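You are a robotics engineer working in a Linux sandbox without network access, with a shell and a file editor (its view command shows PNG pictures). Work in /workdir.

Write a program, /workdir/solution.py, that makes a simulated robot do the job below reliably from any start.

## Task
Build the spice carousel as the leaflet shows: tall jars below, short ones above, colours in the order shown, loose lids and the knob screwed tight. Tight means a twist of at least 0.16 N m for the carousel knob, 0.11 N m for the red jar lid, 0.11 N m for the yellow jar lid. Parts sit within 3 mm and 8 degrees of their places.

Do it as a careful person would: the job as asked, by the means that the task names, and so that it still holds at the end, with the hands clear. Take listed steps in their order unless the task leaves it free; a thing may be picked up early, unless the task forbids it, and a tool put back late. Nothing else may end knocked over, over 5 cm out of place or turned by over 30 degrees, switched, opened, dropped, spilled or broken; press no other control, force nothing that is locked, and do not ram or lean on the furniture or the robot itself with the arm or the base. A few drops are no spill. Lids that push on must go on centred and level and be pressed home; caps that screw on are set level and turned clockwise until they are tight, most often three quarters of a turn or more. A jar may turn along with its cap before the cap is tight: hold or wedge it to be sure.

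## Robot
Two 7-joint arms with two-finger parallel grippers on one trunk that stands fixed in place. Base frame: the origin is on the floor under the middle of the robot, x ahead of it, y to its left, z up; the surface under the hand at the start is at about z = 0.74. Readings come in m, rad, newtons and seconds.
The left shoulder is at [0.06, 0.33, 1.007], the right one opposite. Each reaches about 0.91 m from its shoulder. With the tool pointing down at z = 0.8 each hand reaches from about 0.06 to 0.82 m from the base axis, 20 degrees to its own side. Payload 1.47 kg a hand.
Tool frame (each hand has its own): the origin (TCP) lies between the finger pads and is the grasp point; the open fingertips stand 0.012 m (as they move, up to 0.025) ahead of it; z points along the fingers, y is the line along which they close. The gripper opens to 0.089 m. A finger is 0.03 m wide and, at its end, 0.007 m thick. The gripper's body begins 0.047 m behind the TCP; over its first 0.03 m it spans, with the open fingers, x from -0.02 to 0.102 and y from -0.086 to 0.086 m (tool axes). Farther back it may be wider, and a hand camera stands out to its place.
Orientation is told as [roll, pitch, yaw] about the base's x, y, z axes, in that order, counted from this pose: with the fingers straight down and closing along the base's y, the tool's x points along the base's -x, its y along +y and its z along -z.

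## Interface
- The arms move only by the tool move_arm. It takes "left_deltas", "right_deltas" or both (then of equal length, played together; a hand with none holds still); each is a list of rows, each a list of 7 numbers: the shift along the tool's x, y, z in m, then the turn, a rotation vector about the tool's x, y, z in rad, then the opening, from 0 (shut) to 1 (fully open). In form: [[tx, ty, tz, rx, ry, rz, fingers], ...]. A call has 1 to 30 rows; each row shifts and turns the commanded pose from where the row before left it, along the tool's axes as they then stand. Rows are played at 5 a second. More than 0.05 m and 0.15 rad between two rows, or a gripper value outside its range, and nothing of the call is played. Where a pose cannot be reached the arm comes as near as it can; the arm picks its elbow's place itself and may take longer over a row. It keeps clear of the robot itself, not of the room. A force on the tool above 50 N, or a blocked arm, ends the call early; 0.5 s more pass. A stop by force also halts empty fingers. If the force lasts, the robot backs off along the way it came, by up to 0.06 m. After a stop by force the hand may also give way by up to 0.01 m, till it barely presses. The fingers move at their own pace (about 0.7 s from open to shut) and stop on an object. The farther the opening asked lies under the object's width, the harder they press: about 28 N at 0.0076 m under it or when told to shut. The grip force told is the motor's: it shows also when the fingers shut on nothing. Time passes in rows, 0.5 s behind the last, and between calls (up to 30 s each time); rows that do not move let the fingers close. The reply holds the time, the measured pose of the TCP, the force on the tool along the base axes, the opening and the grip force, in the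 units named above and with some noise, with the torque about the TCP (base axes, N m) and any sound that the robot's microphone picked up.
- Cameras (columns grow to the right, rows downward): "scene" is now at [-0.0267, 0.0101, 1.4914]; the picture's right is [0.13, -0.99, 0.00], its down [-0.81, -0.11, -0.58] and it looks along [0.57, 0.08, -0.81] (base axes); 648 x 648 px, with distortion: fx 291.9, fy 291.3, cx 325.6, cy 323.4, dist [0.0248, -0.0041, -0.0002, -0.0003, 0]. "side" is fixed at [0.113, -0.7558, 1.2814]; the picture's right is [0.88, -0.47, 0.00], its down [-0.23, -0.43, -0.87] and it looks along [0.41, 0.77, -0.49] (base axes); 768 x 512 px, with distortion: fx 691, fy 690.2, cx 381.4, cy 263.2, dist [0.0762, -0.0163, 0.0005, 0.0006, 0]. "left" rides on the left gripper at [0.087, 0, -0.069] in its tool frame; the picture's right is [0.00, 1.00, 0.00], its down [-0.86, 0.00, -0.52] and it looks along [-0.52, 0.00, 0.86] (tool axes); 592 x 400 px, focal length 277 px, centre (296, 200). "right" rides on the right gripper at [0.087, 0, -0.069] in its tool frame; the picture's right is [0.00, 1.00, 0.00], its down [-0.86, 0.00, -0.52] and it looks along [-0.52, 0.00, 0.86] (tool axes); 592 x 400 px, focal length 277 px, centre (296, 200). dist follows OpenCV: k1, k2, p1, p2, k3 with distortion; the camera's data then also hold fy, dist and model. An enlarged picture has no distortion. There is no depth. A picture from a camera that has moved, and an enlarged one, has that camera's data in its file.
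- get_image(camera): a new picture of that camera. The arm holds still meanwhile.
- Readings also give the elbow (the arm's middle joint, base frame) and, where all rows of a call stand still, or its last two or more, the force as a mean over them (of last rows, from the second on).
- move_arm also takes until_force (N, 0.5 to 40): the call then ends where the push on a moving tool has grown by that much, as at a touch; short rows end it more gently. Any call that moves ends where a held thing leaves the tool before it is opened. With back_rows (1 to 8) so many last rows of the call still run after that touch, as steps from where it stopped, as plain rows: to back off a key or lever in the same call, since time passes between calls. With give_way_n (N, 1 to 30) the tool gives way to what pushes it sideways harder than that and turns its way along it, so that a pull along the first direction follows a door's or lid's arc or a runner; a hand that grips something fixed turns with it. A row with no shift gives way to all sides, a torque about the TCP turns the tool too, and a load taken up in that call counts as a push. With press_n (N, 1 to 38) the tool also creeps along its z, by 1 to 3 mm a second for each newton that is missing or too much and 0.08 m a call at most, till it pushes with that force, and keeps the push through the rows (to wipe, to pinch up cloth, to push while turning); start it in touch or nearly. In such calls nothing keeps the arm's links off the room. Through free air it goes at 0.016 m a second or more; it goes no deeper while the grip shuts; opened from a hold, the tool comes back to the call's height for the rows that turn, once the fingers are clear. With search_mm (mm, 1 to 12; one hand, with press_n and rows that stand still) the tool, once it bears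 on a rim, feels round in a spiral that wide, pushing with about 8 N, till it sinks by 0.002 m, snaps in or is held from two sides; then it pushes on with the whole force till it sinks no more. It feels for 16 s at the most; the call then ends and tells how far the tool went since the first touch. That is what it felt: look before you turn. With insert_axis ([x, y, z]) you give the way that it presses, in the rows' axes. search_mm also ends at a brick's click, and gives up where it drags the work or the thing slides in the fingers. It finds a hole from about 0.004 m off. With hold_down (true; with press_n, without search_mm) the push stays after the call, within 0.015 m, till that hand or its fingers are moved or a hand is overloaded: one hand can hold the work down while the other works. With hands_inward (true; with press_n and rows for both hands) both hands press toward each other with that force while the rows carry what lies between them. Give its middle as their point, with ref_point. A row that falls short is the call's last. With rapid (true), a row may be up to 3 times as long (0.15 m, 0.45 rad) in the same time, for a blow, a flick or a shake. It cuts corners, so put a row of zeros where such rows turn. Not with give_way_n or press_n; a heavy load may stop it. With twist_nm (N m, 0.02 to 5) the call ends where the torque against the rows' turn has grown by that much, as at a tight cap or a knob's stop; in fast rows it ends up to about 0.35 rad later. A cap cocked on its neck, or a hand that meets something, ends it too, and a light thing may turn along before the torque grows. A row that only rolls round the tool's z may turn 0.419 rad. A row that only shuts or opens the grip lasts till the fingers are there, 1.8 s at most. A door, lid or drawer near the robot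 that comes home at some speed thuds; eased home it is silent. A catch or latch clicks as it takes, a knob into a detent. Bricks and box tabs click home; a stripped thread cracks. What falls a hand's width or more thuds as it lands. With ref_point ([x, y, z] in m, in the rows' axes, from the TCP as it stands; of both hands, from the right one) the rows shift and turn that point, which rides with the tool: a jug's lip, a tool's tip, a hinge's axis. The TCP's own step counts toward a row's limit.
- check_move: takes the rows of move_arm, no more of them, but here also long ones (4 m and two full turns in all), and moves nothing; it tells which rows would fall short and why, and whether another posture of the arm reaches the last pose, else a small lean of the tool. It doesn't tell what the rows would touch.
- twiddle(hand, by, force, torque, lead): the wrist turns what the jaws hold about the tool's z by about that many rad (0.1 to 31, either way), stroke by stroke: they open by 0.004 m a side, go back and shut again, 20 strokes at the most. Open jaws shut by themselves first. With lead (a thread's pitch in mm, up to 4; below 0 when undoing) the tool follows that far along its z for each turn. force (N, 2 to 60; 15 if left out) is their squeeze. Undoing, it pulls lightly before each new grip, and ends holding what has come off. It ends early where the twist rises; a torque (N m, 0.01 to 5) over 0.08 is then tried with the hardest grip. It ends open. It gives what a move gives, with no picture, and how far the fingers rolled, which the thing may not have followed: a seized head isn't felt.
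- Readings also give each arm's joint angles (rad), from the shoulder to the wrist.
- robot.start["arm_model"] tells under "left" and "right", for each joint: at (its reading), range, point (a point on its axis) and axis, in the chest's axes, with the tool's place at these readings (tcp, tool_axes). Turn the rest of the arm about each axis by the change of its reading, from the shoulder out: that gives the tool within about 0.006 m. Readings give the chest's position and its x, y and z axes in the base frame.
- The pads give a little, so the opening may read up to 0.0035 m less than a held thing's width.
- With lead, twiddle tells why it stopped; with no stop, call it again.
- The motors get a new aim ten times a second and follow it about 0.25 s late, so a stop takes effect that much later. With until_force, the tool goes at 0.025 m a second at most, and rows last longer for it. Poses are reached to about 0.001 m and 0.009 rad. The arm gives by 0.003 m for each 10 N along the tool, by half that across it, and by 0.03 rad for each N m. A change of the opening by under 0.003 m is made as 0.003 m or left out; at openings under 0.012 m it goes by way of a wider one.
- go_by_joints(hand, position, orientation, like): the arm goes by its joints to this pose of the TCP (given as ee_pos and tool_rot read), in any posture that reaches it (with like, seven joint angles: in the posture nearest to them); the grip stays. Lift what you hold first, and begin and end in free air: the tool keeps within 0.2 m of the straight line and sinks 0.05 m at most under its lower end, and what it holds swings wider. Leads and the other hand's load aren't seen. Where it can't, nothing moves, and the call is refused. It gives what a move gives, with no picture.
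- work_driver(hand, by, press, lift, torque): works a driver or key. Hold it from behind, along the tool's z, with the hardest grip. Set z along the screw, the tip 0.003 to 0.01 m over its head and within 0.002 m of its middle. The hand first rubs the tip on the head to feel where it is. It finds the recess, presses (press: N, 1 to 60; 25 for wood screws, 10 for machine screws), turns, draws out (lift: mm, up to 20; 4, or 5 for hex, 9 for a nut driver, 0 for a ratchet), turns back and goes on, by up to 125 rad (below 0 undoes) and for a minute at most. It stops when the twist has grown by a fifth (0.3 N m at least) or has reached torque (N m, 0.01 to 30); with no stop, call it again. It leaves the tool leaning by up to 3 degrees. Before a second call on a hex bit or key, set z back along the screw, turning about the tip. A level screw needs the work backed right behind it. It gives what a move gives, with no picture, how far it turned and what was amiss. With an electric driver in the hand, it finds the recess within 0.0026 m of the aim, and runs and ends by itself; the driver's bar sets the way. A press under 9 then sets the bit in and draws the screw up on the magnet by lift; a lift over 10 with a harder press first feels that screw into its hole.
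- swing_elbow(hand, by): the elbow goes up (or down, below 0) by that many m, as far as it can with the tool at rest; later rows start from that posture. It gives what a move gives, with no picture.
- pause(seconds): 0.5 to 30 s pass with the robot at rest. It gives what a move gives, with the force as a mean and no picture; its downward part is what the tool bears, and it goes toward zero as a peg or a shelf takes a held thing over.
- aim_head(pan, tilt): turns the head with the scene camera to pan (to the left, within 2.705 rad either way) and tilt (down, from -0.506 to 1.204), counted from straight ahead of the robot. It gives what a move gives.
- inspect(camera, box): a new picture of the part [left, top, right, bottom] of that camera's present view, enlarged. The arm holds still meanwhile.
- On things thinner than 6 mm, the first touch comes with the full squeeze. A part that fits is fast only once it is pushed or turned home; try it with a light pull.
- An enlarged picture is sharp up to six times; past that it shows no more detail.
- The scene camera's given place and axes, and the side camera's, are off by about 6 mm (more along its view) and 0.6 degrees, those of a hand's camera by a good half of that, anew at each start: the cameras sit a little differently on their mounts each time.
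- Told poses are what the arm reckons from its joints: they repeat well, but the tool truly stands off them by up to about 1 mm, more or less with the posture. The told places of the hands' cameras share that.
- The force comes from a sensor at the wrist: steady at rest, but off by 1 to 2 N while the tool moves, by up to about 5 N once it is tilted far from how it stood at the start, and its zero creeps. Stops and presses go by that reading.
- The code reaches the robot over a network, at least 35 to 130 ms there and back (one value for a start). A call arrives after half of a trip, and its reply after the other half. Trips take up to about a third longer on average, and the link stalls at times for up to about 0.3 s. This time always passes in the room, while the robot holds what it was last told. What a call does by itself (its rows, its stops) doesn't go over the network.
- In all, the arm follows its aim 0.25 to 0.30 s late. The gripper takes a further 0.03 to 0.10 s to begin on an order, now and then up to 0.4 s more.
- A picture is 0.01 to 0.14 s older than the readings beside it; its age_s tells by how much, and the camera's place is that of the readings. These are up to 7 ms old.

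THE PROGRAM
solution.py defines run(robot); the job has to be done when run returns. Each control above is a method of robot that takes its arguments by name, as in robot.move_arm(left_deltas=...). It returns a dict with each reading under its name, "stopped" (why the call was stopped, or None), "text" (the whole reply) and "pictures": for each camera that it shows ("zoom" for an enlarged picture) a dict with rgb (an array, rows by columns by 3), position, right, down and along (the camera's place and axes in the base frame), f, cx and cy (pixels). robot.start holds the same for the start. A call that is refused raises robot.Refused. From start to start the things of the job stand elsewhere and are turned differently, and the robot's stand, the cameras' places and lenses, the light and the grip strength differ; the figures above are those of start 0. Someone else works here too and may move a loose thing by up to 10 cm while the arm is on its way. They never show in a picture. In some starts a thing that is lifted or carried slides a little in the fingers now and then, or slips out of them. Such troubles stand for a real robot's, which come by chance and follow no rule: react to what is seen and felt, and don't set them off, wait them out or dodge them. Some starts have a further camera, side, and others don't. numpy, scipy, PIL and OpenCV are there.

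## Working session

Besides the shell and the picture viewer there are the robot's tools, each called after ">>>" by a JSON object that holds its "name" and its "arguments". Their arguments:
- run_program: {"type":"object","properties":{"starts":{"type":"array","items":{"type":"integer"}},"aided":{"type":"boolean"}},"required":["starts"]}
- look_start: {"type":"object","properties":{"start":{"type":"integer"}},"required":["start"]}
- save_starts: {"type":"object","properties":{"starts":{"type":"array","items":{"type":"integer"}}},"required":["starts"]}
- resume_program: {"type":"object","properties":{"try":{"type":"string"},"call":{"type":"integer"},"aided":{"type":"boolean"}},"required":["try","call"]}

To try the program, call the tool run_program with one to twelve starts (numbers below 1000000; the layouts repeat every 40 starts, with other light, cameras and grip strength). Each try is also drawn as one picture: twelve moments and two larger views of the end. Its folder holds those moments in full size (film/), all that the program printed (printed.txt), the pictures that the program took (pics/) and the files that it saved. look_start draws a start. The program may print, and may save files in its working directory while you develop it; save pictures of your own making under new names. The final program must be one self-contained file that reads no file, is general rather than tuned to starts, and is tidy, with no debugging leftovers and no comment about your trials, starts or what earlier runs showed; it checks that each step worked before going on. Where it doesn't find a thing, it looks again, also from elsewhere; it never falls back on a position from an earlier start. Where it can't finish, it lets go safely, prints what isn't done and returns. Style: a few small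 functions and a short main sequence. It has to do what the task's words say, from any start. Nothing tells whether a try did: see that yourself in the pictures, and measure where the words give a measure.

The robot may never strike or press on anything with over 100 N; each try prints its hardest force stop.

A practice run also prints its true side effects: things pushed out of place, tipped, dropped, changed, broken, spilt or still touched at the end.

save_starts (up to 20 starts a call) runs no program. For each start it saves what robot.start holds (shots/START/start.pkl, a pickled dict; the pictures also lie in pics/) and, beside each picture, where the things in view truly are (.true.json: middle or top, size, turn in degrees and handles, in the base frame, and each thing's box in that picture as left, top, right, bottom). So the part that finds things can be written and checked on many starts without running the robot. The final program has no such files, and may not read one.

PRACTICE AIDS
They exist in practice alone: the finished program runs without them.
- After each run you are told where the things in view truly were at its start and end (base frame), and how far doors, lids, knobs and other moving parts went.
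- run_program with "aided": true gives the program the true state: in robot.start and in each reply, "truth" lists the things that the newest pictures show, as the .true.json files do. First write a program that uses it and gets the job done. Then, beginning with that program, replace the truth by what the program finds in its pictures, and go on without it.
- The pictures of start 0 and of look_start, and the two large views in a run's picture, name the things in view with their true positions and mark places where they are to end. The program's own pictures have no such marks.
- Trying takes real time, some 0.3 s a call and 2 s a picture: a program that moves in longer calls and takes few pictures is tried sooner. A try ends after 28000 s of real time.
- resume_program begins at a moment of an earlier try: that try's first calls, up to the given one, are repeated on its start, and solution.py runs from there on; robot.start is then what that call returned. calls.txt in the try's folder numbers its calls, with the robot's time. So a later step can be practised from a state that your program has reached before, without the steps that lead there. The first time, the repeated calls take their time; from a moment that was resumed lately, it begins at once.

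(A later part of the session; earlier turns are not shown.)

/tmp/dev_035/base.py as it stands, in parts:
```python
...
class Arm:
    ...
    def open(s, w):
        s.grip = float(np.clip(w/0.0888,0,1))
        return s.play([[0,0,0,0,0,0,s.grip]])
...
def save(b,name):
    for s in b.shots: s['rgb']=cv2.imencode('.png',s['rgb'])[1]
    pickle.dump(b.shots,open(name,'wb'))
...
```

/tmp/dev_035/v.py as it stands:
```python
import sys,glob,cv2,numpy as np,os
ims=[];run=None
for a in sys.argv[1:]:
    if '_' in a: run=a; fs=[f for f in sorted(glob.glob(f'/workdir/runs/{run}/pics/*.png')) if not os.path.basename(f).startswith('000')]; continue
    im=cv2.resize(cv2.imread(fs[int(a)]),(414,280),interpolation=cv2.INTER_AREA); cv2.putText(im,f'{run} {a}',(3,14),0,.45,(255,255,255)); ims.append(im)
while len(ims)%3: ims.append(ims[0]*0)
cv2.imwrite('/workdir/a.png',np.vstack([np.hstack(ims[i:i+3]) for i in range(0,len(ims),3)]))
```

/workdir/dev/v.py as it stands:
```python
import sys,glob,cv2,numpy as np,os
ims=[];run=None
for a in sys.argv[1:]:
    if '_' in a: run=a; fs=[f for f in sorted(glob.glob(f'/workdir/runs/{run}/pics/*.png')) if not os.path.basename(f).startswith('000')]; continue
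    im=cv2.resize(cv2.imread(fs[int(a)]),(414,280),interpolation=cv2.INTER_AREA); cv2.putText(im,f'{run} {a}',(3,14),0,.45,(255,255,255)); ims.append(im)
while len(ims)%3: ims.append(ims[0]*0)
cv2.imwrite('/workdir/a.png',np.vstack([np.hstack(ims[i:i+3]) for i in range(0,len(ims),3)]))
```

```bash
cd /workdir; cat dev/p4.py; cat dev/tail.py; cat dev/mk.sh dev/res.sh dev/lg.sh dev/x1.py dev/off.py dev/k.py
```

```text
# ---------------------------------------------------------------- the job

ROD_TOP = 0.171
HEIGHTS = {"ring": 0.018, "lower tray": 0.026, "sleeve": 0.056, "upper tray": 0.126, "knob": 0.156}   # over the foot's underside
THREADS = {"lid": (0.003, 0.003), "knob": (0.00125, 0.0075)}       # pitch, and depth from set on to seated
TIGHT = 0.26
TRIES = 4


def sits_at(thing, place):
    return np.linalg.norm(thing.p - place) < 0.005 and thing.tilt < 0.15


def install(bench, thing, seat, fall=0.0):
    """Brings a part to its seat in the carousel, lets go, and checks that it sits there."""
    if not sits_at(thing, seat.ghost(thing).p - fall * UP):
        release(bench, arm := bring(bench, thing, seat))
        view = arm.look()
        if thing.is_jar:
            check_carousel(bench, [view])
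        thing.place(seat.ghost(thing).p - fall * UP, thing.R)
        if abs(refit(bench, thing, [view])) > 0.005 or not sits_at(thing, seat.ghost(thing).p - fall * UP):
            raise Trouble(f"the {thing} doesn't sit in its place")
    thing.place(seat.ghost(thing).p - fall * UP, seat.base.R if thing.is_jar else thing.R)
    bench.loose.remove(thing)
    bench.built.append(thing)


def thread_on(bench, part, height):
    """Puts a part on the rod. The ring slides down the last bit, since the rod leaves the hand no room there."""
    fall = 0.019 * (part.kind == "ring")
    seat = Seat(bench.foot, (height + fall) * UP, ROD_TOP - height - fall, holds=1 if part.kind == "ring" else 2)
    install(bench, part, seat, fall)


def pocket(tray, jar):
    return Seat(tray, POCKET_CIRCLE * level(COLOURS.index(jar.colour) * np.pi / 3) + 0.005 * UP)


def ways_round(bench, tray, angle):
    """Ways to swing a jar, and with it the tray, by this angle."""
    near, around, found = bench.obstacles(), bench.obstacles(without=[tray, *tray.riders]), []
    for jar, arm in product(tray.riders, bench.arms):
        for hold in HOLDS[jar.kind][:4]:
            key = arm, hold, jar, round(3 * bearing(jar.p - tray.p))
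            for start in stances(arm, hold, jar, hold.width + 0.009, near):
                poses = [swung(start.pose, tray.p, angle * t) for t in (1, 0.5)]
                cost, blockers = around.judge(arm, poses, hold.width)
                cost += start.cost + arm.strain(raised(poses[0], 0.05)) + 0.2 * arm.is_parked + 2 * bench.tried[key]
                found += [(cost, key, start.pose)] * int(cost < np.inf and not blockers + start.blockers)
    return sorted(found, key=lambda way: way[0])


def turn_tray(bench, tray, angle, within):
    """Turns a tray on the rod by swinging one of its jars round."""
    goal = bearing(tray.R[:, 0]) + angle
    for _ in range(9):
        rest = wrap(goal - bearing(tray.R[:, 0]))
        if abs(rest) < within:
            return
        steps = [rest / np.ceil(abs(rest) / most) for most in (1.35, 0.6)]
        step, options = next(((s, options) for s in steps if (options := ways_round(bench, tray, s))), (0, []))
        if not options:
            break
        _, key, pose = options[0]
        arm, hold, jar, _ = key
        log("turn", round(step, 3), "by", jar, arm.name, HOLDS[jar.kind].index(hold))  #D
        check_carousel(bench, [hover(bench, arm, pose)], jar)
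        path = [swung(pose, tray.p, step * t) for t in (0, 0.5, 1)]
        insist(bench, key, arm.reaches([*path, raised(path[2], 0.05)]))
        straddle(arm, jar, hold.like(jar, pose), hold.width + 0.008)
        arm.grip(hold.width)
        arm.play(arc(arm.pose, tray.p, step + 0.015 * np.sign(step)))
        tray.place(tray.p, rot(step * UP) @ tray.R)
        release(bench, arm)
        check_carousel(bench, [arm.look()])
    raise Trouble("the tray doesn't turn as it should")


def turn_to_front(tray, point, side):
    """The turn that brings a point of the tray to face the shoulder on this side."""
    return wrap(bearing([0.06, 0.2 * np.sign(side), 0] - tray.p) - bearing(point - tray.p))


def cost_to_bring(bench, thing, seat):
    return min([way.cost for way in ways(bench, thing, seat)], default=np.inf)


def add_jar(bench, tray, jars):
    """Stands the handiest of the jars in its pocket, and turns the tray first if no pocket is in easy reach."""
    def seated(jar):
        return sits_at(jar, pocket(tray, jar).ghost(jar).p)

    def turn(jar):
        return turn_to_front(tray, pocket(tray, jar).ghost(jar).p, jar.p[1])

    waiting = [jar for jar in jars if jar in bench.loose]
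    if not tray.riders and not any(map(seated, waiting)):     # any pocket will do for the first
        sixths = round(turn(min(waiting, key=lambda jar: jar.tilt)) / (np.pi / 3))
        tray.place(tray.p, tray.R @ rot(sixths * np.pi / 3 * UP))
    costs = {jar: -1 if seated(jar) else cost_to_bring(bench, jar, pocket(tray, jar)) for jar in waiting}
    jar = min(waiting, key=costs.get)
    log("costs", *(f"{j.colour} {c:.2f}" for j, c in costs.items()))  #D
    if costs[jar] > 1.5 and tray.riders:
        jar = min(waiting, key=lambda jar: abs(turn(jar)))
        turn_tray(bench, tray, turn(jar), 0.4)
    install(bench, jar, pocket(tray, jar))
    tray.riders.append(jar)


def set_lid(bench, tray, jar, lid):
    """Sets a lid level on its jar."""
    seat = Seat(jar, (jar.shape.height - 0.009) * UP)
    if cost_to_bring(bench, lid, seat) > 1.0:
        turn_tray(bench, tray, turn_to_front(tray, jar.p, lid.p[1]), 0.4)
    release(bench, bring(bench, lid, seat))
    jar.kind = jar.kind.split()[-1]
    bench.loose.remove(lid)


def screw(arm, thing, start, sweep, width):
    """Turns a lid or knob clockwise, stroke by stroke, till it is tight. Returns how far it went."""
    pitch, depth = THREADS[thing.kind]
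    turned, snug, centre = 0.0, False, thing.at(thing.shape.height)
    while turned / (2 * np.pi) * pitch < depth + 0.004:
        arm.opening, pose = width + 0.005, raised(start, -min(turned / (2 * np.pi) * pitch, depth))
        arm.play([arm.pose] + arc(arm.pose, centre, wrap(heading_of(pose[1]) - heading_of(arm.pose[1])), step=0.14))
        arm.settle_at(pose, 0.0007)
        arm.opening, idle = 0.0, arm.twist(centre)
        if not snug:
            stroke = arc(arm.pose, centre, -sweep, -sweep / (2 * np.pi) * pitch, step=0.11)
            snug = arm.play([arm.pose] + stroke, expect_stop=True, twist_nm=0.12)
        else:
            for _ in range(int(sweep / 0.03)):
                arm.play([arm.pose, swung(arm.pose, centre, -0.03)])
                log("     step", round(arm.twist(centre) - idle, 3), round(heading_of(arm.pose[1]), 3)) if 0 else 0  #D
                if not 0.05 < arm.twist(centre) - idle < TIGHT:
                    break
            snug = arm.twist(centre) - idle > 0.05
        arm.check_grip(width)
        turned += wrap(heading_of(pose[1]) - heading_of(arm.pose[1]))
        if snug or abs(arm["ft_force"]).max() > 5: log("   stroke", round(turned, 2), snug, round(arm.twist(centre) - idle, 3), arm["ft_force"], arm.gap, round(arm.pose[0][2], 4))  #D
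        if arm.twist(centre) - idle >= TIGHT:
            arm.fingers(width + 0.005)
            return turned
    raise Trouble(f"the {thing} doesn't come tight")


def gather_crew(bench, tray, jar):
    """Chooses how the two hands will work on a jar's lid, clears their room and turns the jar to them."""
    for _ in range(5):
        obstacles = bench.obstacles(without=[tray, *tray.riders])
        if not (options := crews(bench.arms, tray, jar, lid_on(jar), obstacles, bench.tried)):
            break
        crew = options[0]
        log("crew", round(crew.cost, 2), crew.turner.name, "turn", round(crew.turn, 2), "hold", HOLDS["lid"].index(crew.hold), "sweep", round(crew.sweep, 2), *crew.blockers)  #D
        if not crew.blockers:
            turn_tray(bench, tray, crew.turn, 0.06)
            return crew
        set_aside(bench, crew.blockers[0], None, [hand_skin(backed_off(crew.steady, d), OPEN) for d in (0, 0.05, 0.1)])
    raise Trouble(f"no way for two hands to work on the {jar}")


def lid_on(jar):
    return Thing("lid", jar.colour, jar.at(jar.shape.height - 0.0095), jar.R)


def steady(bench, crew, jar):
    """Takes hold of a jar from the side, as it stands in its pocket."""
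    arm, planned = crew.holder, crew.steady
    grip = min(STEADYING[jar.kind], key=lambda g: np.linalg.norm(g.R[:, 2] - planned[1][2]))
    arm.opening = 0.06
    bench.approach(arm, backed_off(grip.like(jar, planned), 0.11))
    insist(bench, crew.key, arm.reaches([grip.like(jar, planned)]))
    arm.settle_at(backed_off(grip.like(jar, planned), 0.05), 0.001)
    seen, across = jar.moved(jar.p, jar.R), arm.pose[1][:, 1]
    share = fit([seen], [arm.look()], BUILT_IN, [t for t in bench.things if t is not jar])[0]
    log("   steady sees", round(share / bench.typical, 2), (seen.p - jar.p) * 1000, seen.R[:2, 2])  #D
    if share < 0.45 * bench.typical:
        raise Trouble(f"the {jar} isn't where it should be")
    pose = shifted(grip.like(jar, planned), (seen.middle - jar.middle) @ across * across)
    arm.opening = 0.053
    arm.settle_at(backed_off(pose, 0.03), 0.0007)
    if arm.touch(pose):
        raise Trouble(f"the hand met something on its way to the {jar}")
    arm.settle_at(pose)
    arm.fingers(0.0)
    for _ in range(4):
        if arm.gap > 0.045:                                   # it has closed on the pocket's rim
            arm.fingers(0.054)
            arm.settle_at(pose := raised(pose, 0.001))
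            arm.fingers(0.0)
    log("   steadied", arm.gap, arm["ft_force"], arm.pose[0])  #D
    arm.check_grip(0.042)


def screw_lid(bench, tray, jar):
    """Screws a jar's lid tight, while the other hand holds the jar."""
    crew = gather_crew(bench, tray, jar)
    turner, holder = crew.turner, crew.holder
    bench.park(turner)
    try:
        steady(bench, crew, jar)
        turner.opening = OPEN
        bench.approach(turner, bench.clear_above(turner, raised(crew.start, 0.04)))
        check_carousel(bench, [turner.look()], jar)
        start = crew.hold.like(lid := lid_on(jar), crew.start)
        insist(bench, crew.key, turner.reaches([start, swung(start, lid.p, -crew.sweep)]))
        straddle(turner, lid, start, 0.048)
        turned = screw(turner, lid, start, crew.sweep, 0.043)
        log("tight after", round(turned, 2))  #D
    finally:
        if not turner.is_parked:
            release(bench, turner)
            bench.park(turner)
        if np.linalg.norm(holder.pose[0] - jar.middle) < 0.08:
            holder.fingers(0.05)
            holder.go(backed_off(holder.pose, 0.11))
    check_carousel(bench, [holder.look()], jar)
    bench.park(holder)


def side_view(bench):
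    """A picture of the whole carousel from the front."""
    arm = min(bench.arms, key=lambda arm: arm.is_parked)
    heading = bearing(bench.foot.p - arm.shoulder)
    return hover(bench, arm, (bench.foot.p - 0.16 * level(heading), attitude(heading, 1.3)), 0.2)


def align(bench, lower, upper):
    """Turns the upper tray till each colour stands over its own."""
    for _ in range(5):
        view = side_view(bench)
        for tray in (lower, upper):
            refit(bench, tray, [view])
        offset = wrap(bearing(lower.R[:, 0]) - bearing(upper.R[:, 0]))
        log("offset", round(offset, 3))  #D
        if abs(offset) < 0.025:
            return
        turn_tray(bench, upper, offset, 0.02)
    raise Trouble("the trays don't stay in line")


def set_knob(bench, knob):
    """Sets the knob on the rod and starts its thread."""
    arm = bring(bench, knob, Seat(bench.foot, (HEIGHTS["knob"] + 0.0075) * UP, 0.0075, holds=3))
    arm.play(arc(arm.pose, bench.foot.p, -0.3))
    release(bench, arm)
    bench.loose.remove(knob)
    bench.built.append(knob)


def screw_knob(bench, knob):
    """Screws the knob tight, in strokes as long as the arm allows."""
    obstacles, options = bench.obstacles(without=[knob]), []
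    for key in product(bench.arms, HOLDS["knob"][:3]):
        arm, hold = key
        poses = [hold.tool(knob, spin) for spin in SPINS]
        costs = [obstacles.judge(arm, [raised(pose, h) for h in (0, -0.008)], 0.04)[0] + arm.strain(raised(pose, 0.04)) for pose in poses]
        cost, k, sweep = best_stroke(np.array(costs) / 8, (3, 6, 9, 11)[:max(4 - int(bench.tried[key]), 1)])
        options.append((cost + 0.02 * (arm.is_parked + bench.tried[key]), key, poses[k], sweep))
    cost, key, start, sweep = min(options, key=lambda option: option[0])
    if cost == np.inf:
        raise Trouble("no way to turn the knob")
    arm, hold = key
    log("knob", arm.name, HOLDS["knob"].index(hold), sweep)  #D
    check_carousel(bench, [hover(bench, arm, start, 0.04)])
    knob.place(knob.p, np.eye(3))
    start = hold.like(knob, start)
    insist(bench, key, arm.reaches([swung(start, knob.p, -sweep * t) for t in (0, 0.3, 0.6, 1, 0.6, 0.3, 0)]))
    straddle(arm, knob, start, hold.width + 0.01)
    turned = screw(arm, knob, start, sweep, hold.width)
    log("tight after", round(turned, 2))  #D
    release(bench, arm)


def let_go(bench):
    """Puts back what a hand still holds, and takes both hands out of the way."""
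    for arm in sorted(bench.arms, key=lambda arm: arm.load is not None):
        if arm.load and arm.gap > arm.hold.width - 0.005:
            arm.go(bench.clear_above(arm, arm.pose))
            bench.travel(arm, raised(arm.origin, 0.03))
            arm.touch(arm.origin)
        if arm.load or not arm.is_parked:
            release(bench, arm)
        bench.park(arm)


def attempt(bench, step, *parts):
    """Does a step. If something goes wrong, it clears the hands, looks over the table and starts afresh."""
    troubles, upset = 0, False
    for _ in range(6 * TRIES):
        try:
            if upset:
                let_go(bench)
                resurvey(bench)
            upset = False
            step(bench, *parts)
            return True
        except Replan:
            log("Replan")  #D
            continue
        except Trouble as trouble:
            print(f"Trouble: {trouble}")
            troubles, upset = troubles + 1, True
            if troubles == TRIES:
                break
    return False


def kit():
    """The loose parts that the leaflet lists."""
    return ([Thing(kind, "wood") for kind in ("knob", "tray", "tray")] + [Thing("ring", "white"), Thing("sleeve", "white")]
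            + [Thing("lid", colour) for colour in ("yellow", "red", "red")]
            + [Thing("open tall" if colour in ("red", "yellow") else "tall", colour) for colour in COLOURS]
            + [Thing("open short" if colour == "red" else "short", colour) for colour in COLOURS])


def leaflet_steps(bench):
    """The steps in the leaflet's order: each a name, a function and its parts."""
    def parts(name):
        return sorted((t for t in bench.loose if name in str(t)), key=lambda t: -t.p[1])

    def lid_steps(name, tray, lid):
        jar, = parts(name)
        return [(f"lid of the {jar}", set_lid, tray, jar, lid), (f"lid of the {jar}", screw_lid, tray, jar)]

    lower_tray, upper_tray = parts("tray")
    return [("glide ring", thread_on, *parts("ring"), HEIGHTS["ring"]),
            ("lower tray", thread_on, lower_tray, HEIGHTS["lower tray"]),
            *[("tall jars", add_jar, lower_tray, parts("tall"))] * 6,
            *lid_steps("yellow open tall", lower_tray, *parts("yellow lid")),
            *lid_steps("red open tall", lower_tray, parts("red lid")[0]),
            ("sleeve", thread_on, *parts("sleeve"), HEIGHTS["sleeve"]),
            ("upper tray", thread_on, upper_tray, HEIGHTS["upper tray"]),
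            *[("short jars", add_jar, upper_tray, parts("short"))] * 6,
            *lid_steps("red open short", upper_tray, parts("red lid")[1]),
            ("colours over each other", align, lower_tray, upper_tray),
            ("knob", set_knob, *parts("knob")),
            ("knob", screw_knob, *parts("knob")),
            ("last check of the colours", align, lower_tray, upper_tray)]


def run(robot):
    bench = Bench(robot, Thing("foot", "wood"), kit())
    try:
        survey(bench)
    except Trouble as trouble:
        return print(f"Not done: nothing is built, since {trouble}")
    steps = leaflet_steps(bench)
    while steps and attempt(bench, *steps[0][1:]):
        steps.pop(0)
    attempt(bench, let_go)
    if steps:
        print("Not done:", ", ".join(dict.fromkeys(name for name, *_ in steps)))
import pickle, time, base64, zlib
np.set_printoptions(suppress=True, linewidth=200, precision=4)
RESUME = None
STOP_AT = 99
DEV = dict(calls=0, pics=[], t0=time.time(), all=None)
def log(*a):
    print(f"[{DEV['calls']}/{len(DEV['pics']) - 1}]", *[np.round(x, 1) if isinstance(x, np.ndarray) and x.size == 3 and abs(x).max() > 1.6 else x for x in a], flush=True)
def note(arm, reply, swing=None):
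    if swing is not None and (abs(arm['joint angles'] - arm.posture(swing)).max() > 0.9 or np.linalg.norm(arm.pose[0] - swing[0]) > 0.004): log('   swung', arm.name, arm['joint angles'].round(1), np.round(arm.posture(swing), 1), ((arm.pose[0] - swing[0]) * 1000).round())
    extra = [l[:200] for l in reply['text'].split('\n') if not l.startswith(('clock', 'left_', 'right_', 'chest', 'head pan', 'left joints', 'right joints', 'stopped'))]
    extra = [l for l in extra if l.strip() and 'until_force' not in l and 'twist' not in l]
    open('joints.txt', 'a').write(f"{DEV['calls']} " + ' '.join(f'{x:.3f}' for n in ('left', 'right') for k in ('joint angles', 'ee_pos', 'tool_rot', 'elbow') for x in reply[f'{n}_{k}']) + f" {arm.name == 'right':d} {int(any('other arm' in l for l in extra))}\n")
    extra = [l[l.find('(row'):] if 'out of reach' in l else l for l in extra]
    if extra: print('   !', DEV['calls'], arm.name, extra)
def keep(arm, view, picture):
    DEV['pics'].append((DEV['calls'], arm.name, view.tool_p, view.tool_R, view.gap, {k: picture[k] for k in ('f', 'cx', 'cy')}, arm.camera.mount.copy(), arm.camera.mat.copy()))
    pickle.dump(DEV['pics'], open('pics.pkl', 'wb'))
class Counted:
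    def __init__(self, robot): self.r = robot; self.start = robot.start; self.Refused = robot.Refused
    def __getattr__(self, name):
        def call(**kw):
            DEV['calls'] += 1
            return getattr(self.r, name)(**kw)
        return call
def dump(bench):
    A = DEV['all']
    return dict(calls=DEV['calls'], things=[(t.kind, t.colour, t.p.tolist(), t.R.tolist(), [A.index(r) for r in t.riders]) for t in A],
                loose=[A.index(t) for t in bench.loose], built=[A.index(t) for t in bench.built], typical=float(bench.typical),
                leaflet=bench.leaflet.tolist(), edge=float(bench.clutter[0, 1]), area=bench.area.tolist(), readings={k: v for k, v in bench.arms[0].readings.items() if k.startswith(('left_', 'right_'))},
                arms=[(a.camera.mount.tolist(), a.camera.mat.tolist(), a.opening) for a in bench.arms])
def restore(bench, S):
    A = DEV['all']
    for t, (kind, colour, p, R, riders) in zip(A, S['things']):
        t.kind, t.p, t.R, t.riders = kind, np.array(p), np.array(R), [A[i] for i in riders]
    bench.loose, bench.built, bench.typical = [A[i] for i in S['loose']], [A[i] for i in S['built']], S['typical']
    bench.leaflet, bench.area = np.array(S['leaflet']), np.float32(S['area'])
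    bench.clutter = np.mgrid[0.3:0.9:0.012, 0:0.25:0.012, 0:1].reshape(3, -1).T + [0, S['edge'], MAT + 0.04]
    bench.arms[0].readings.update(S['readings']); DEV['calls'] = S['calls']
    for a, (m, c, o) in zip(bench.arms, S['arms']): a.camera.mount, a.camera.mat, a.opening = np.array(m), np.array(c), o
def begin(robot, S):
    bench = Bench(Counted(robot), Thing("foot", "wood"), kit()); DEV['all'] = bench.things
    if S: restore(bench, S['first'])
    else: survey(bench)
    first, steps = dump(bench), leaflet_steps(bench)
    if S: restore(bench, S)
    return bench, first, steps
def run(robot):
    import io, contextlib, traceback, sys
    class Tee:
        def __init__(s, o): s.o, s.t = o, []
        def write(s, x): s.t.append(x); open('log.txt', 'a').write(x)
        def flush(s): pass
    sys.stdout = tee = Tee(sys.stdout)
    i, end = -1, 'DONE'
    try:
        bench, first, steps = begin(robot, RESUME)
        for i, (name, *step) in enumerate(steps):
            if RESUME and i < RESUME['step'] or i >= STOP_AT: continue
            print(f"== {i} {name} call {DEV['calls']} clock {bench.arms[0].readings.get('clock')} real {time.time() - DEV['t0']:.0f}")
            pickle.dump(dict(dump(bench), step=i, first=first), open(f'state{i}.pkl', 'wb'))
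            if not attempt(bench, *step):
                end = f'FAILED {i} {name}'; break
        attempt(bench, let_go)
        pickle.dump(dict(dump(bench), step=99, first=first), open('state99.pkl', 'wb'))
    except Exception:
        traceback.print_exc(file=sys.stdout); end = f'CRASH {i}'
    text = ''.join(tee.t); sys.stdout = tee.o
    end += f" troubles {text.count('Trouble:')} resurveys {text.count('resurvey')}"; print(end); open('log.txt', 'a').write(end + '\n')
#!/bin/bash
# mk.sh dev [tail] | final
cd /workdir/dev
if [ "$1" = final ]; then
  for f in p1.py p2.py p3.py p4.py; do grep -v '#D$' $f; [ $f != p4.py ] && printf '\n\n'; done > ../solution.py
else
  for f in p1.py p2.py p3.py p4.py tail.py $2; do cat $f; printf '\n\n'; done > ../solution.py
fi
python3 -m py_compile ../solution.py && wc -l ../solution.py; rm -rf ../__pycache__
#!/bin/bash
# res.sh RUNFOLDER STEP [STOP] : build a solution that resumes at this step
cd /workdir/dev
python3 - $1 $2 ${3:-99} <<'P' > resume_tail.py
import sys,pickle,base64,zlib,glob
f=glob.glob(f'/workdir/runs/{sys.argv[1]}/state{sys.argv[2]}.pkl')[0]; S=pickle.load(open(f,'rb'))
print(f"RESUME = pickle.loads(zlib.decompress(base64.b64decode({base64.b64encode(zlib.compress(pickle.dumps(S)))!r})))\nSTOP_AT = {sys.argv[3]}")
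print(f, 'call',S['calls'],file=sys.stderr)
P
./mk.sh dev resume_tail.py
#!/bin/bash
# lg.sh RUN : troubles of all tries of a run, with context
for d in /workdir/runs/$1_*; do echo "#### $(basename $d) $(tail -1 $d/log.txt)"; grep -B${2:-2} -E "^Trouble|Traceback|Error|resurvey$" $d/log.txt | grep -v '^--' | cut -c1-${3:-170} | uniq | head -${4:-24}; done
def run(robot):
    robot=Counted(robot)
    bench=Bench(robot,Thing("foot","wood"),kit()); DEV['all']=bench.things; restore(bench,RESUME); L,R=bench.arms
    L.readings.update(robot.start); L.opening=0; R.opening=.048
    def pics(): L.look(); robot.get_image(camera='side') if 'side' in robot.start['pictures'] else None
    pics(); R.fingers(max(R.opening,R.gap+.007)); R.go(raised(R.pose,.05)); R.fingers(OPEN); pics()
    R.play(R.flight(R.pose,R.rest)); pics(); L.fingers(.053); pics(); L.go(backed_off(L.pose,.11)); pics()
    for arm,pose in ((L,L.rest),(R,R.rest),(L,(np.array([.5,.2,.9]),attitude(-.5,.66))),(L,(np.array([.5,.2,.9]),attitude(1.,.66))),(L,(np.array([.5,.1,.93]),attitude(2.3,-1.))),(L,(np.array([.5,.1,.97]),attitude(2.2,-1.57))),(L,(np.array([.5,.1,.97]),attitude(3.,-1.57))),(L,(np.array([.5,.1,.97]),attitude(-1.,1.3))),(L,L.rest)):
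        t=arm.readings['clock']; c=DEV['calls']; bench.approach(arm,pose); print(arm['joint angles'].round(1),np.round(arm.posture(pose),1),round(arm.readings['clock']-t,1),DEV['calls']-c,(arm['elbow']-arm.elbow(arm.wrist(pose))).round(2))
import sys,glob,pickle,os
src=''.join(open('/workdir/dev/'+f).read()+'\n\n' for f in ('p1.py','p2.py','p3.py','p4.py','tail.py'))
exec(compile(src,'sol','exec'))
class Fake:
    start={}
    class Refused(Exception): pass
    def check_move(self,**k): return {'text':'every row is in reach'}
def load(run,step):
    global RUN
    RUN=glob.glob(f'/workdir/runs/{run}')[0]
    bench,first,steps=begin(Fake(),pickle.load(open(f'{RUN}/state{step}.pkl','rb'))); globals()['bench']=bench
    bench.park=lambda arm: None
    return bench,steps
def find(name): return [t for t in bench.things if name in str(t)]
def why(arm,pose,gap,without=()):
    q=[(str(t),round(float(room(pose,gap,t.skin).min()),2)) for t in bench.things if t not in without]+[('leaf',room(pose,gap,bench.leaflet).min()),('clutter',room(pose,gap,bench.clutter).min())]
    h=(pose[0][2]+box_corners(hand_boxes(gap))@pose[1][2]).min(1).reshape(2,-1).min(0)-MAT
    print(arm.name,'head',round(heading_of(pose[1]),2),'slack',round(arm.slack(pose),3),'roll',round(arm.roll(pose),2),'low',round(h[:2].min()*1000,1),round(h[2:].min()*1000,1),[x for x in q if x[1]<2])
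def view_of(i):
    call,name,p,R,gap,pic,mount,mat=pickle.load(open(RUN+'/pics.pkl','rb'))[i]
    fs=[f for f in sorted(glob.glob(RUN+'/pics/*.png')) if not os.path.basename(f).startswith('000')]
    fs=fs[-len(pickle.load(open(RUN+'/pics.pkl','rb'))):]
    pic=dict(pic,rgb=cv2.imread(fs[i])[...,::-1].copy()); c=Camera(); c.mount,c.mat=mount,mat
    v=View(pic,c,p,R,gap); v.rgb=pic['rgb']; v.file=fs[i]; return v
def draw(v,things,sc=2,mask=True):
    im=v.rgb[...,::-1].copy()
    if mask: im[cv2.morphologyEx(v.clear,cv2.MORPH_GRADIENT,np.ones((2,2)))>0]=(255,0,255)
    im=cv2.resize(im,None,fx=sc,fy=sc,interpolation=cv2.INTER_CUBIC)
    for t in things:
        P,_=t.outline(v.p,things); P=P[v.shows(P)]
        for u in (v.project(P)+0.5)*sc: cv2.circle(im,(int(u[0]),int(u[1])),0,(0,255,0),1 if sc<3 else 2)
    return im
from off import *
S0=pickle.load(open('/workdir/shots/0/start.pkl','rb'))
def fk(name,q):
    m=S0['arm_model'][name]; R,p=np.eye(3),np.zeros(3); pts=[]
    for a,pt,ax,qq in zip(m['at'],np.array(m['point']),np.array(m['axis']),q):
        pts.append(p+R@pt); Q=rot(ax*(qq-a)); p,R=p+R@(pt-Q@pt),R@Q
    return np.array(pts)+1.007*UP,p+R@m['tcp']+1.007*UP,R@np.array(m['tool_axes']).T
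if __name__=='__main__':
  for name in ('left','right'):
    P,t,R=fk(name,np.zeros(7)); print(name,'zero',P[3],P[4],P[6],t,R.round(2).tolist())
  for r,a,lo,hi in (('035_start14',1,505,540),('035_start3',0,20,62)):
    J=np.loadtxt(f'/workdir/runs/{r}/joints.txt'); last=None
    for row in J[(J[:,0]>lo)&(J[:,0]<hi)]:
        q=row[1+16*a:8+16*a]; P,t,R=fk(('left','right')[a],q)
        if last is not None and abs(q-last).max()<.12: continue
        last=q; w=unit(P[4]-P[0]); e=P[3]-P[0]; up=unit(UP-w[2]*w)
        print(int(row[0]),q.round(1),t.round(2),'swivel',round(np.arctan2(np.cross(up,e)@w,up@e),2),'err',round(np.linalg.norm(t-row[8+16*a:11+16*a]),4))
  sw=[]
  for f in glob.glob('/workdir/runs/035*/joints.txt'):
    for row in np.loadtxt(f)[::3]:
        a=int(row[-2]); P,t,R=fk(('left','right')[a],row[1+16*a:8+16*a]); w=unit(P[4]-P[0]); e=P[3]-P[0]; up=unit(UP-w[2]*w)
        sw.append(np.arctan2(np.cross(up,e)@w,up@e)*(1-2*a))
  print(np.percentile(sw,[1,10,25,50,75,90,99]))
```

```bash
cd /workdir; python3 dev/v.py 036_start2 0 1 2 3 4; cat runs/036_start2/printed.txt | tail -30
```

```text
[-0.6 -0.7 -0.1  2.5  0.1  1.  -0.4] [-0.7 -0.7  0.   2.5  0.   1.  -0.3] 4.4 1 [-0.02 -0.02 -0.  ]
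[ 1.1 -0.2 -0.8  2.7  0.6 -0.1 -0.8] [ 0.2 -0.1  0.   2.8  0.  -0.1 -0.2] 3.4 2 [ 0.01  0.04 -0.  ]
[ 0.1  0.1  0.5  2.3 -0.9  1.   2.1] [0.7 0.1 0.  2.3 0.  0.8 1.3] 6.3 3 [0.   0.02 0.  ]
[387/4]    swung left [ 1.3 -0.5 -0.7  2.6  1.   0.   1.8] [ 0.3 -0.3  0.   2.6  0.  -0.1  2.8] [-1.  0. -0.]
[ 2.  -0.9 -1.4  2.7  0.8 -0.5  1.6] [ 0.3  0.   0.   2.7  0.  -0.5  2.8] 5.6 3 [ 0.08  0.2  -0.11]
[390/4]    swung left [ 1.9 -1.4 -1.3  2.7  0.3 -0.5  1.7] [ 0.2 -0.   0.   2.7  0.  -1.1  2.7] [ 0. -0. -0.]
[ 1.9 -1.7 -1.7  2.8 -0.  -0.6  1.4] [ 0.2  0.4  0.   2.7  0.  -1.5  2.7] 5.0 3 [-0.03  0.3  -0.28]
[393/4]    swing refused it found no way there; nothing moved
   ! 394 left ['(row 14: the arm is stretched; short by 0.001 m and 0.087 rad)']
   ! 395 left ['(row 1: joint 1 at its end (1 is at the shoulder); short by 0.002 m and 0.122 rad)']
   ! 397 left ['(row 1: joint 1, 6 at its end (1 is at the shoulder); short by 0.026 m and 0.0 rad)']
   ! 398 left ['(row 1: joint 1, 6 at its end (1 is at the shoulder); short by 0.021 m and 0.0 rad)']
   ! 399 left ['(row 1: joint 1, 6 at its end (1 is at the shoulder); short by 0.019 m and 0.017 rad)']
Traceback (most recent call last):
  File "solution.py", line 1687, in run
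    t=arm.readings['clock']; c=DEV['calls']; bench.approach(arm,pose); print(arm['joint angles'].round(1),np.round(arm.posture(pose),1),round(arm.readings['clock']-t,1),DEV['calls']-c,(arm['elbow']-arm.elbow(arm.wrist(pose))).round(2))
                                             ~~~~~~~~~~~~~~^^^^^^^^^^
  File "solution.py", line 931, in approach
    self.travel(arm, end, within)
    ~~~~~~~~~~~^^^^^^^^^^^^^^^^^^
  File "solution.py", line 916, in travel
    arm.settle_at(end, within)
    ~~~~~~~~~~~~~^^^^^^^^^^^^^
  File "solution.py", line 666, in settle_at
    raise Trouble(f"the {self.name} arm falls short")
<run_path>.Trouble: the left arm falls short
```

View /workdir/a.png

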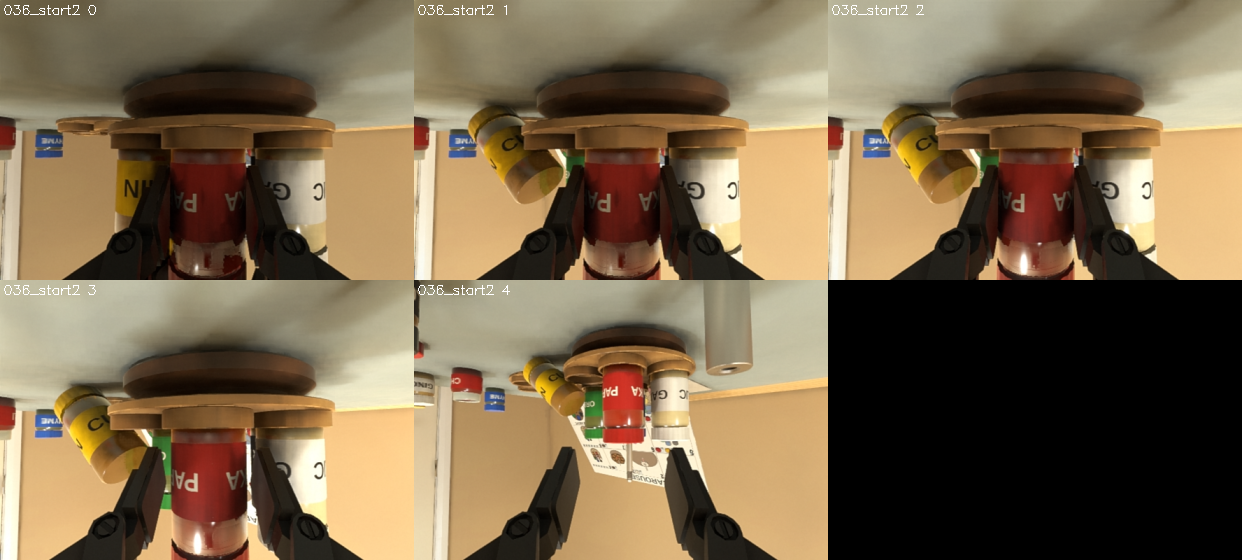

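```bash
cd /workdir
grep -n -B6 -A3 "knob" runs/035_start2/log.txt | cut -c1-170 | tail -60; grep -h "in hand" runs/035_*/log.txt | cut -c1-120 | awk 'NR%3==0' | head -50
```

```text
99-[370/61]    refit wood tray 0.81 [-0.9101 -0.1716  0.142 ] [ 0.6746 -0.0549  0.7716] [ 0.004  -0.0203] 2.327
100-[370/61]    refit yellow tall jar 1.06 [ 1.3319 -1.34   -0.418 ] [ 0.6182 -0.0683  0.7773] [-0.0007  0.001 ] 2.328
101-[381/62]    refit wood tray 0.86 [-0.004  -0.6828 -0.5834] [ 0.6746 -0.0556  0.7711] [ 0.0085 -0.0166] 2.561
102-[382/62] take red lid [ 0.5283 -0.0585  0.753 ] right hold 0 head -0.79 -0.03 cost 0.08 0
103:[384/63]    strayed? wood knob 0.39 0.25
104-[395/64]    steady sees 0.92 [-2.1  2.8 -1.7] [ 0.0259 -0.0236]
105-[401/64]    steadied 0.042 [ 1.8  0.8 -1.2] [ 0.6177 -0.0174  0.8207]
106-[403/65]    in hand 0.85 [-1.1767 -0.2403 -1.5875] [-0.0139 -0.0036  0.    ] 0.0428
--
141-[523/77]    lowered False [ 0.2103 -0.2601 -0.734 ] [-0.5  1.4  0.7]
142-[527/78]    refit wood tray 1.05 [ 0.0623 -0.3127 -0.6222] [ 0.6732 -0.0555  0.8702] [ 0.0022 -0.0001] -0.685
143-[527/78]    refit white short jar 0.99 [0.1284 0.5827 1.2493] [ 0.664  -0.1122  0.8764] [0.0012 0.0115] 1.005
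144-== 14 short jars call 527 clock 851.5 real 571
145-[527/78] costs black 0.17 red 0.17 blue 0.19 yellow 0.24
146-[528/78] take black short jar [ 0.4564 -0.0623  0.773 ] right hold 0 head 0.52 0.36 cost 0.0 0.0
147:[530/79]    strayed? wood knob 0.49 0.2
148-[540/80]    in hand 1.03 [-1.8  0.8  3.4] [-0.0181 -0.0104 -0.0068] 0.042
149-[540/80]    refit wood tray 1.02 [ 0.0496  0.3716 -0.5346] [ 0.6733 -0.0551  0.8696] [-0.0031  0.0008] -0.687
150-[545/80]    lowered True [0.9 0.3 4.1] [-0.8  1.2  1. ]
--
221-[769/105]    refit wood tray 0.85 [ 0.3402  0.3147 -0.7698] [ 0.674  -0.0551  0.8706] [0.0244 0.0267] 2.535
222-[769/105]    refit white short jar 1.01 [ 0.4939 -0.0248  0.5847] [0.6804 0.0031 0.8773] [-0.0047 -0.0016] 2.535
223-[779/106]    refit wood tray 0.84 [-0.3851 -0.2364 -0.3765] [ 0.6736 -0.0554  0.8702] [0.024  0.0309] 2.463
224-[781/107]    refit wood tray 0.6 [ 0.6 -1.8 -0.4] [ 0.6746 -0.0568  0.7669] [0.0056 0.0116] 2.479
225-[781/107]    refit wood tray 0.74 [-0.2884 -0.2675  0.8615] [ 0.6733 -0.0556  0.8711] [0.0178 0.0304] 2.464
226-[781/107] offset 0.015
227:== 20 knob call 781 clock 1226.1 real 931
228:[782/107] take wood knob [0.4458 0.0026 0.7603] left hold 0 head -1.38 -0.52 cost 0.03 0.0
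229-   ! 787 left ['(row 13: joint 6 at its end (1 is at the shoulder); short by 0.004 m and 0.07 rad)']
230-   ! 788 left ['(row 1: joint 6 at its end (1 is at the shoulder); short by 0.004 m and 0.087 rad)']
231-   ! 789 left ['(row 1: joint 6 at its end (1 is at the shoulder); short by 0.004 m and 0.087 rad)']
--
235-[794/109] resurvey
236-   ! 799 left ['(row 2: joint 5, 6 at its end (1 is at the shoulder); short by 0.006 m and 0.052 rad)']
237-   ! 803 left ['(row 15: joint 1, 5 at its end (1 is at the shoulder); short by 0.01 m and 0.105 rad)']
238-   ! 807 left ['(row 2: joint 1, 5 at its end (1 is at the shoulder); short by 0.029 m and 0.087 rad)']
239-   ! 815 left ['(row 7: joint 6, 7 at its end (1 is at the shoulder); short by 0.023 m and 0.14 rad)']
240-[818/121]    refit wood tray 0.7 [ 0.2725  0.6266 -1.43  ] [ 0.6736 -0.055   0.8696] [0.0226 0.0232] 2.471
241:[818/121]    confirm wood knob 0.46 [-3.5 -0.1 -2.1] 1.47 wood
242:[820/121] take wood knob [0.4394 0.0024 0.7603] right hold 0 head -1.42 0.52 cost 0.2 0.0
243:Trouble: the hand met something on its way down to the wood knob
244-[831/124] resurvey
245-   ! 836 left ['(row 2: joint 5, 6 at its end (1 is at the shoulder); short by 0.01 m and 0.105 rad)']
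246-   ! 852 left ['(row 7: joint 6, 7 at its end (1 is at the shoulder); short by 0.022 m and 0.122 rad)']
247-[855/136]    refit wood tray 0.67 [ 0.2982  0.4907 -0.3228] [ 0.6739 -0.0545  0.8693] [0.0203 0.0094] 2.47
248-[857/136]    check: left hand would fall short: row 7, 8, 9, 10, 11, 12, 13, 14, 15, 16 (row 7: joint 6 at its end (1 is at the shoulder); short by 0.026 m and 0.122 
249-[858/136]    check: left hand would fall short: row 10, 11, 12, 13, 14, 15, 16, 17, 18, 19, 20, 21, 22, 23, 24 (row 10: joint 6 at its end (1 is at the shoulder); sho
250-[859/136]    check: left hand would fall short: row 7, 8, 9, 10, 11, 12, 13, 14, 15, 16, 17 (row 7: joint 6 at its end (1 is at the shoulder); short by 0.026 m and 0.
251:[861/136] take wood knob [0.4394 0.0025 0.76  ] right hold 0 head -1.42 0.52 cost 0.2 0.0
252:Trouble: the hand met something on its way down to the wood knob
253-[872/139] resurvey
254-   ! 877 left ['(row 2: joint 5, 6 at its end (1 is at the shoulder); short by 0.007 m and 0.052 rad)']
255-   ! 893 left ['(row 7: joint 6, 7 at its end (1 is at the shoulder); short by 0.023 m and 0.14 rad)']
256-[896/151]    refit wood tray 0.7 [ 0.1053  0.242  -0.4827] [ 0.674  -0.0543  0.8688] [0.0209 0.0109] 2.473
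257-[898/151]    check: left hand would fall short: row 10, 11, 12, 13, 14, 15, 16, 17, 18, 19, 20, 21, 22, 23, 24, 25 (row 10: joint 5, 6 at its end (1 is at the shoulde
258-[899/151]    check: left hand would fall short: row 10, 11, 12, 13, 14, 15, 16, 17, 18, 19, 20, 21, 22, 23, 24 (row 10: joint 5, 6 at its end (1 is at the shoulder); 
259-[900/151]    check: left hand would fall short: row 7, 8, 9, 10, 11, 12, 13, 14, 15, 16, 17 (row 7: joint 5, 6 at its end (1 is at the shoulder); short by 0.011 m and
260:[902/151] take wood knob [0.4398 0.0024 0.7598] right hold 0 head -1.42 0.52 cost 0.2 0.0
261:Trouble: the hand met something on its way down to the wood knob
262:FAILED 20 knob troubles 5 resurveys 4
[80/21]    in hand 0.99 [-0.2987  0.1175  0.3741] [ 0.0065 -0.001   0.0024] 0.0416
[194/43]    in hand 1.08 [ 0.7288  0.2156 -0.1825] [-0.0046  0.0014 -0.0017] 0.0425
[375/65]    in hand 0.94 [-1.0075  0.2864  0.15  ] [-0.0058 -0.0077 -0.0022] 0.0425
[504/92]    in hand 1.05 [ 0.8004 -0.2794 -0.2597] [0.0005 0.0036 0.0002] 0.0429
[712/107]    in hand 0.7 [ 1.55    0.2415 -1.1871] [0.0027 0.0011 0.0033] 0.0229
[59/18]    in hand 1.01 [-0.3  0.5  1.7] [-0.0049 -0.001  -0.0039] 0.0369
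[149/40]    in hand 0.86 [-0.8949  0.2242  0.9053] [ 0.0008 -0.0021  0.0007] 0.0422
[230/53]    in hand 1.12 [ 0.2562 -0.0896  0.3379] [0.007  0.0021 0.0026] 0.0426
[368/82]    in hand 0.99 [-0.6004  0.4187  0.7066] [0.0475 0.0024 0.0073] 0.0429
[585/105]    in hand 1.16 [ 1.5991  0.1697 -0.6877] [-0.0009  0.0001 -0.0012] 0.0228
[120/34]    in hand 1.07 [-1.7 -0.4  3.8] [ 0.0026 -0.0102  0.0009] 0.042
[187/43]    in hand 1.07 [ 0.0832 -0.099   0.4581] [0.0045 0.0007 0.0016] 0.042
[306/59]    in hand 0.97 [-1.0976 -0.1618  0.7923] [-0.0079 -0.0142 -0.0013] 0.0424
[479/71]    in hand 1.11 [-0.4457  0.0992  0.8884] [ 0.0019 -0.0036  0.0015] 0.0249
[540/80]    in hand 1.03 [-1.8  0.8  3.4] [-0.0181 -0.0104 -0.0068] 0.042
[604/89]    in hand 1.04 [-0.7322 -0.1909 -0.0937] [0.004  0.018  0.0025] 0.0424
[60/18]    in hand 1.09 [-0.0499 -0.1627  0.2477] [-0.0008  0.0001 -0.0006] 0.0248
[147/40]    in hand 1.17 [-0.259   1.2805  0.1858] [-0.0185 -0.008  -0.0112] 0.0422
[243/55]    in hand 1.0 [-3.4 -0.1  2.5] [ 0.0001 -0.0219 -0.0025] 0.0411
[353/71]    in hand 0.98 [ 0.5441 -0.2556  0.2571] [0.0546 0.0274 0.0084] 0.0428
[456/79]    in hand 0.98 [-2.  -0.1  1.7] [-0.0065 -0.0212 -0.0001] 0.0428
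[553/88]    in hand 1.13 [ 0.6066 -0.0124 -1.3347] [-0.0057 -0.0149 -0.002 ] 0.0428
[615/97]    in hand 1.03 [-0.0074  0.3875 -0.0709] [-0.0113 -0.0046 -0.0069] 0.0428
[707/109]    in hand 0.91 [-0.6739  0.1952 -0.0773] [ 0.0119 -0.0611  0.0067] 0.0428
[58/18]    in hand 0.73 [0.4174 0.4191 0.0001] [0.0035 0.002  0.0027] 0.0232
[121/27]    in hand 1.01 [ 0.7715  0.5764 -0.8325] [-0.0009 -0.0015 -0.0003] 0.0426
[210/40]    in hand 0.85 [ 0.8443  0.2493 -0.8761] [0.0044 0.0002 0.0041] 0.0426
[427/55]    in hand 1.11 [ 1.4747 -0.8245 -0.0685] [ 0.0069 -0.0133  0.0088] 0.0213
[464/60]    in hand 1.12 [ 0.1822 -0.0757 -0.8868] [ 0.0015 -0.0255  0.0011] 0.0247
[533/76]    in hand 0.67 [ 0.7217  0.1576 -0.0704] [ 0.0039 -0.0008  0.003 ] 0.0232
[560/79]    in hand 0.58 [ 0.2584  0.2337 -0.3114] [-0.0067 -0.0355 -0.0053] 0.0232
[628/95]    in hand 1.0 [-0.1201  0.1626 -0.3599] [ 0.002  -0.0277  0.0017] 0.0232
[695/111]    in hand 1.08 [ 1.4  0.1 -2.3] [-0.0042 -0.0342 -0.0032] 0.0232
[39/15]    in hand 0.98 [-1.2  0.5  1.8] [-0.0103 -0.0084 -0.0079] 0.0372
[99/24]    in hand 1.07 [-0.8885 -0.3734  0.3446] [0.0074 0.0032 0.0028] 0.0416
[161/33]    in hand 0.95 [-2. -1. -3.] [ 0.0181 -0.0611  0.0067] 0.0424
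[318/61]    in hand 1.0 [-0.6853  0.231   0.508 ] [ 0.0048 -0.0187 -0.    ] 0.0424
[483/73]    in hand 1.1 [-1.6  0.1  1.7] [ 0.0019 -0.0045  0.0015] 0.0248
[534/80]    in hand 1.03 [ 0.8896  0.1013 -0.7492] [0.0011 0.0064 0.0004] 0.042
[651/111]    in hand 1.1 [ 1.9  0.1 -3.7] [-0.0007 -0.051  -0.0002] 0.042
[720/122]    in hand 1.01 [ 0.5  0.1 -3.6] [ 0.0027 -0.0665  0.0009] 0.0428
[912/147]    in hand 0.94 [ 0.1556 -0.0611 -0.5654] [0.0035 0.0062 0.0034] 0.032
```

```bash
cd /workdir; cat dev/v.py; python3 dev/v.py 035_start2 121 122 136 137; cp a.png b.png; python3 dev/v.py 035_start1 67 68 69; python3 -c "
from PIL import Image
a,b=Image.open('a.png'),Image.open('b.png'); c=Image.new('RGB',(max(a.width,b.width),a.height+b.height)); c.paste(a,(0,0)); c.paste(b,(0,a.height)); c.save('a.png')"; grep -B8 "blue tall jar isn't" runs/035_start1/log.txt | cut -c1-170
```

```text
import sys,glob,cv2,numpy as np,os
ims=[];run=None
for a in sys.argv[1:]:
    if '_' in a: run=a; fs=[f for f in sorted(glob.glob(f'/workdir/runs/{run}/pics/*.png')) if not os.path.basename(f).startswith('000')]; continue
    im=cv2.resize(cv2.imread(fs[int(a)]),(414,280),interpolation=cv2.INTER_AREA); cv2.putText(im,f'{run} {a}',(3,14),0,.45,(255,255,255)); ims.append(im)
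while len(ims)%3: ims.append(ims[0]*0)
cv2.imwrite('/workdir/a.png',np.vstack([np.hstack(ims[i:i+3]) for i in range(0,len(ims),3)]))
[386/66]    check: left hand would fall short: row 15, 16, 17, 18 (row 15: the arm is stretched; short by 0.003 m and 0.017 rad; another posture of the arm reaches the la
[387/66]    check: left hand would fall short: row 17, 18, 19, 20 (row 17: the arm is stretched; short by 0.015 m and 0.017 rad; another posture of the arm reaches the la
[388/66] take blue tall jar [0.5596 0.1409 0.788 ] left hold 3 head -0.67 -1.14 cost 0.0 0.26
[396/68]    in hand 0.8 [ 0.1306  0.0217 -0.0679] [ 0.0007 -0.0018  0.0007] 0.0425
[396/68]    refit wood tray 0.79 [ 0.0966  0.4426 -0.3595] [ 0.7074 -0.0975  0.7716] [-0.071  -0.0197] -2.711
[400/68]    lowered False [ 0.8865  0.1192 -0.7869] [-0.2 -0.6  1.3]
[404/69]    refit wood tray 0.75 [ 0.3223  0.6015 -1.4417] [ 0.7077 -0.0969  0.7701] [-0.0537 -0.024 ] -2.711
[404/69]    refit blue tall jar 0.29 [-0.5183  0.0096  0.05  ] [ 0.7596 -0.0728  0.7786] [-0.0709 -0.0214] -0.356
Trouble: the blue tall jar isn't where it should be
```

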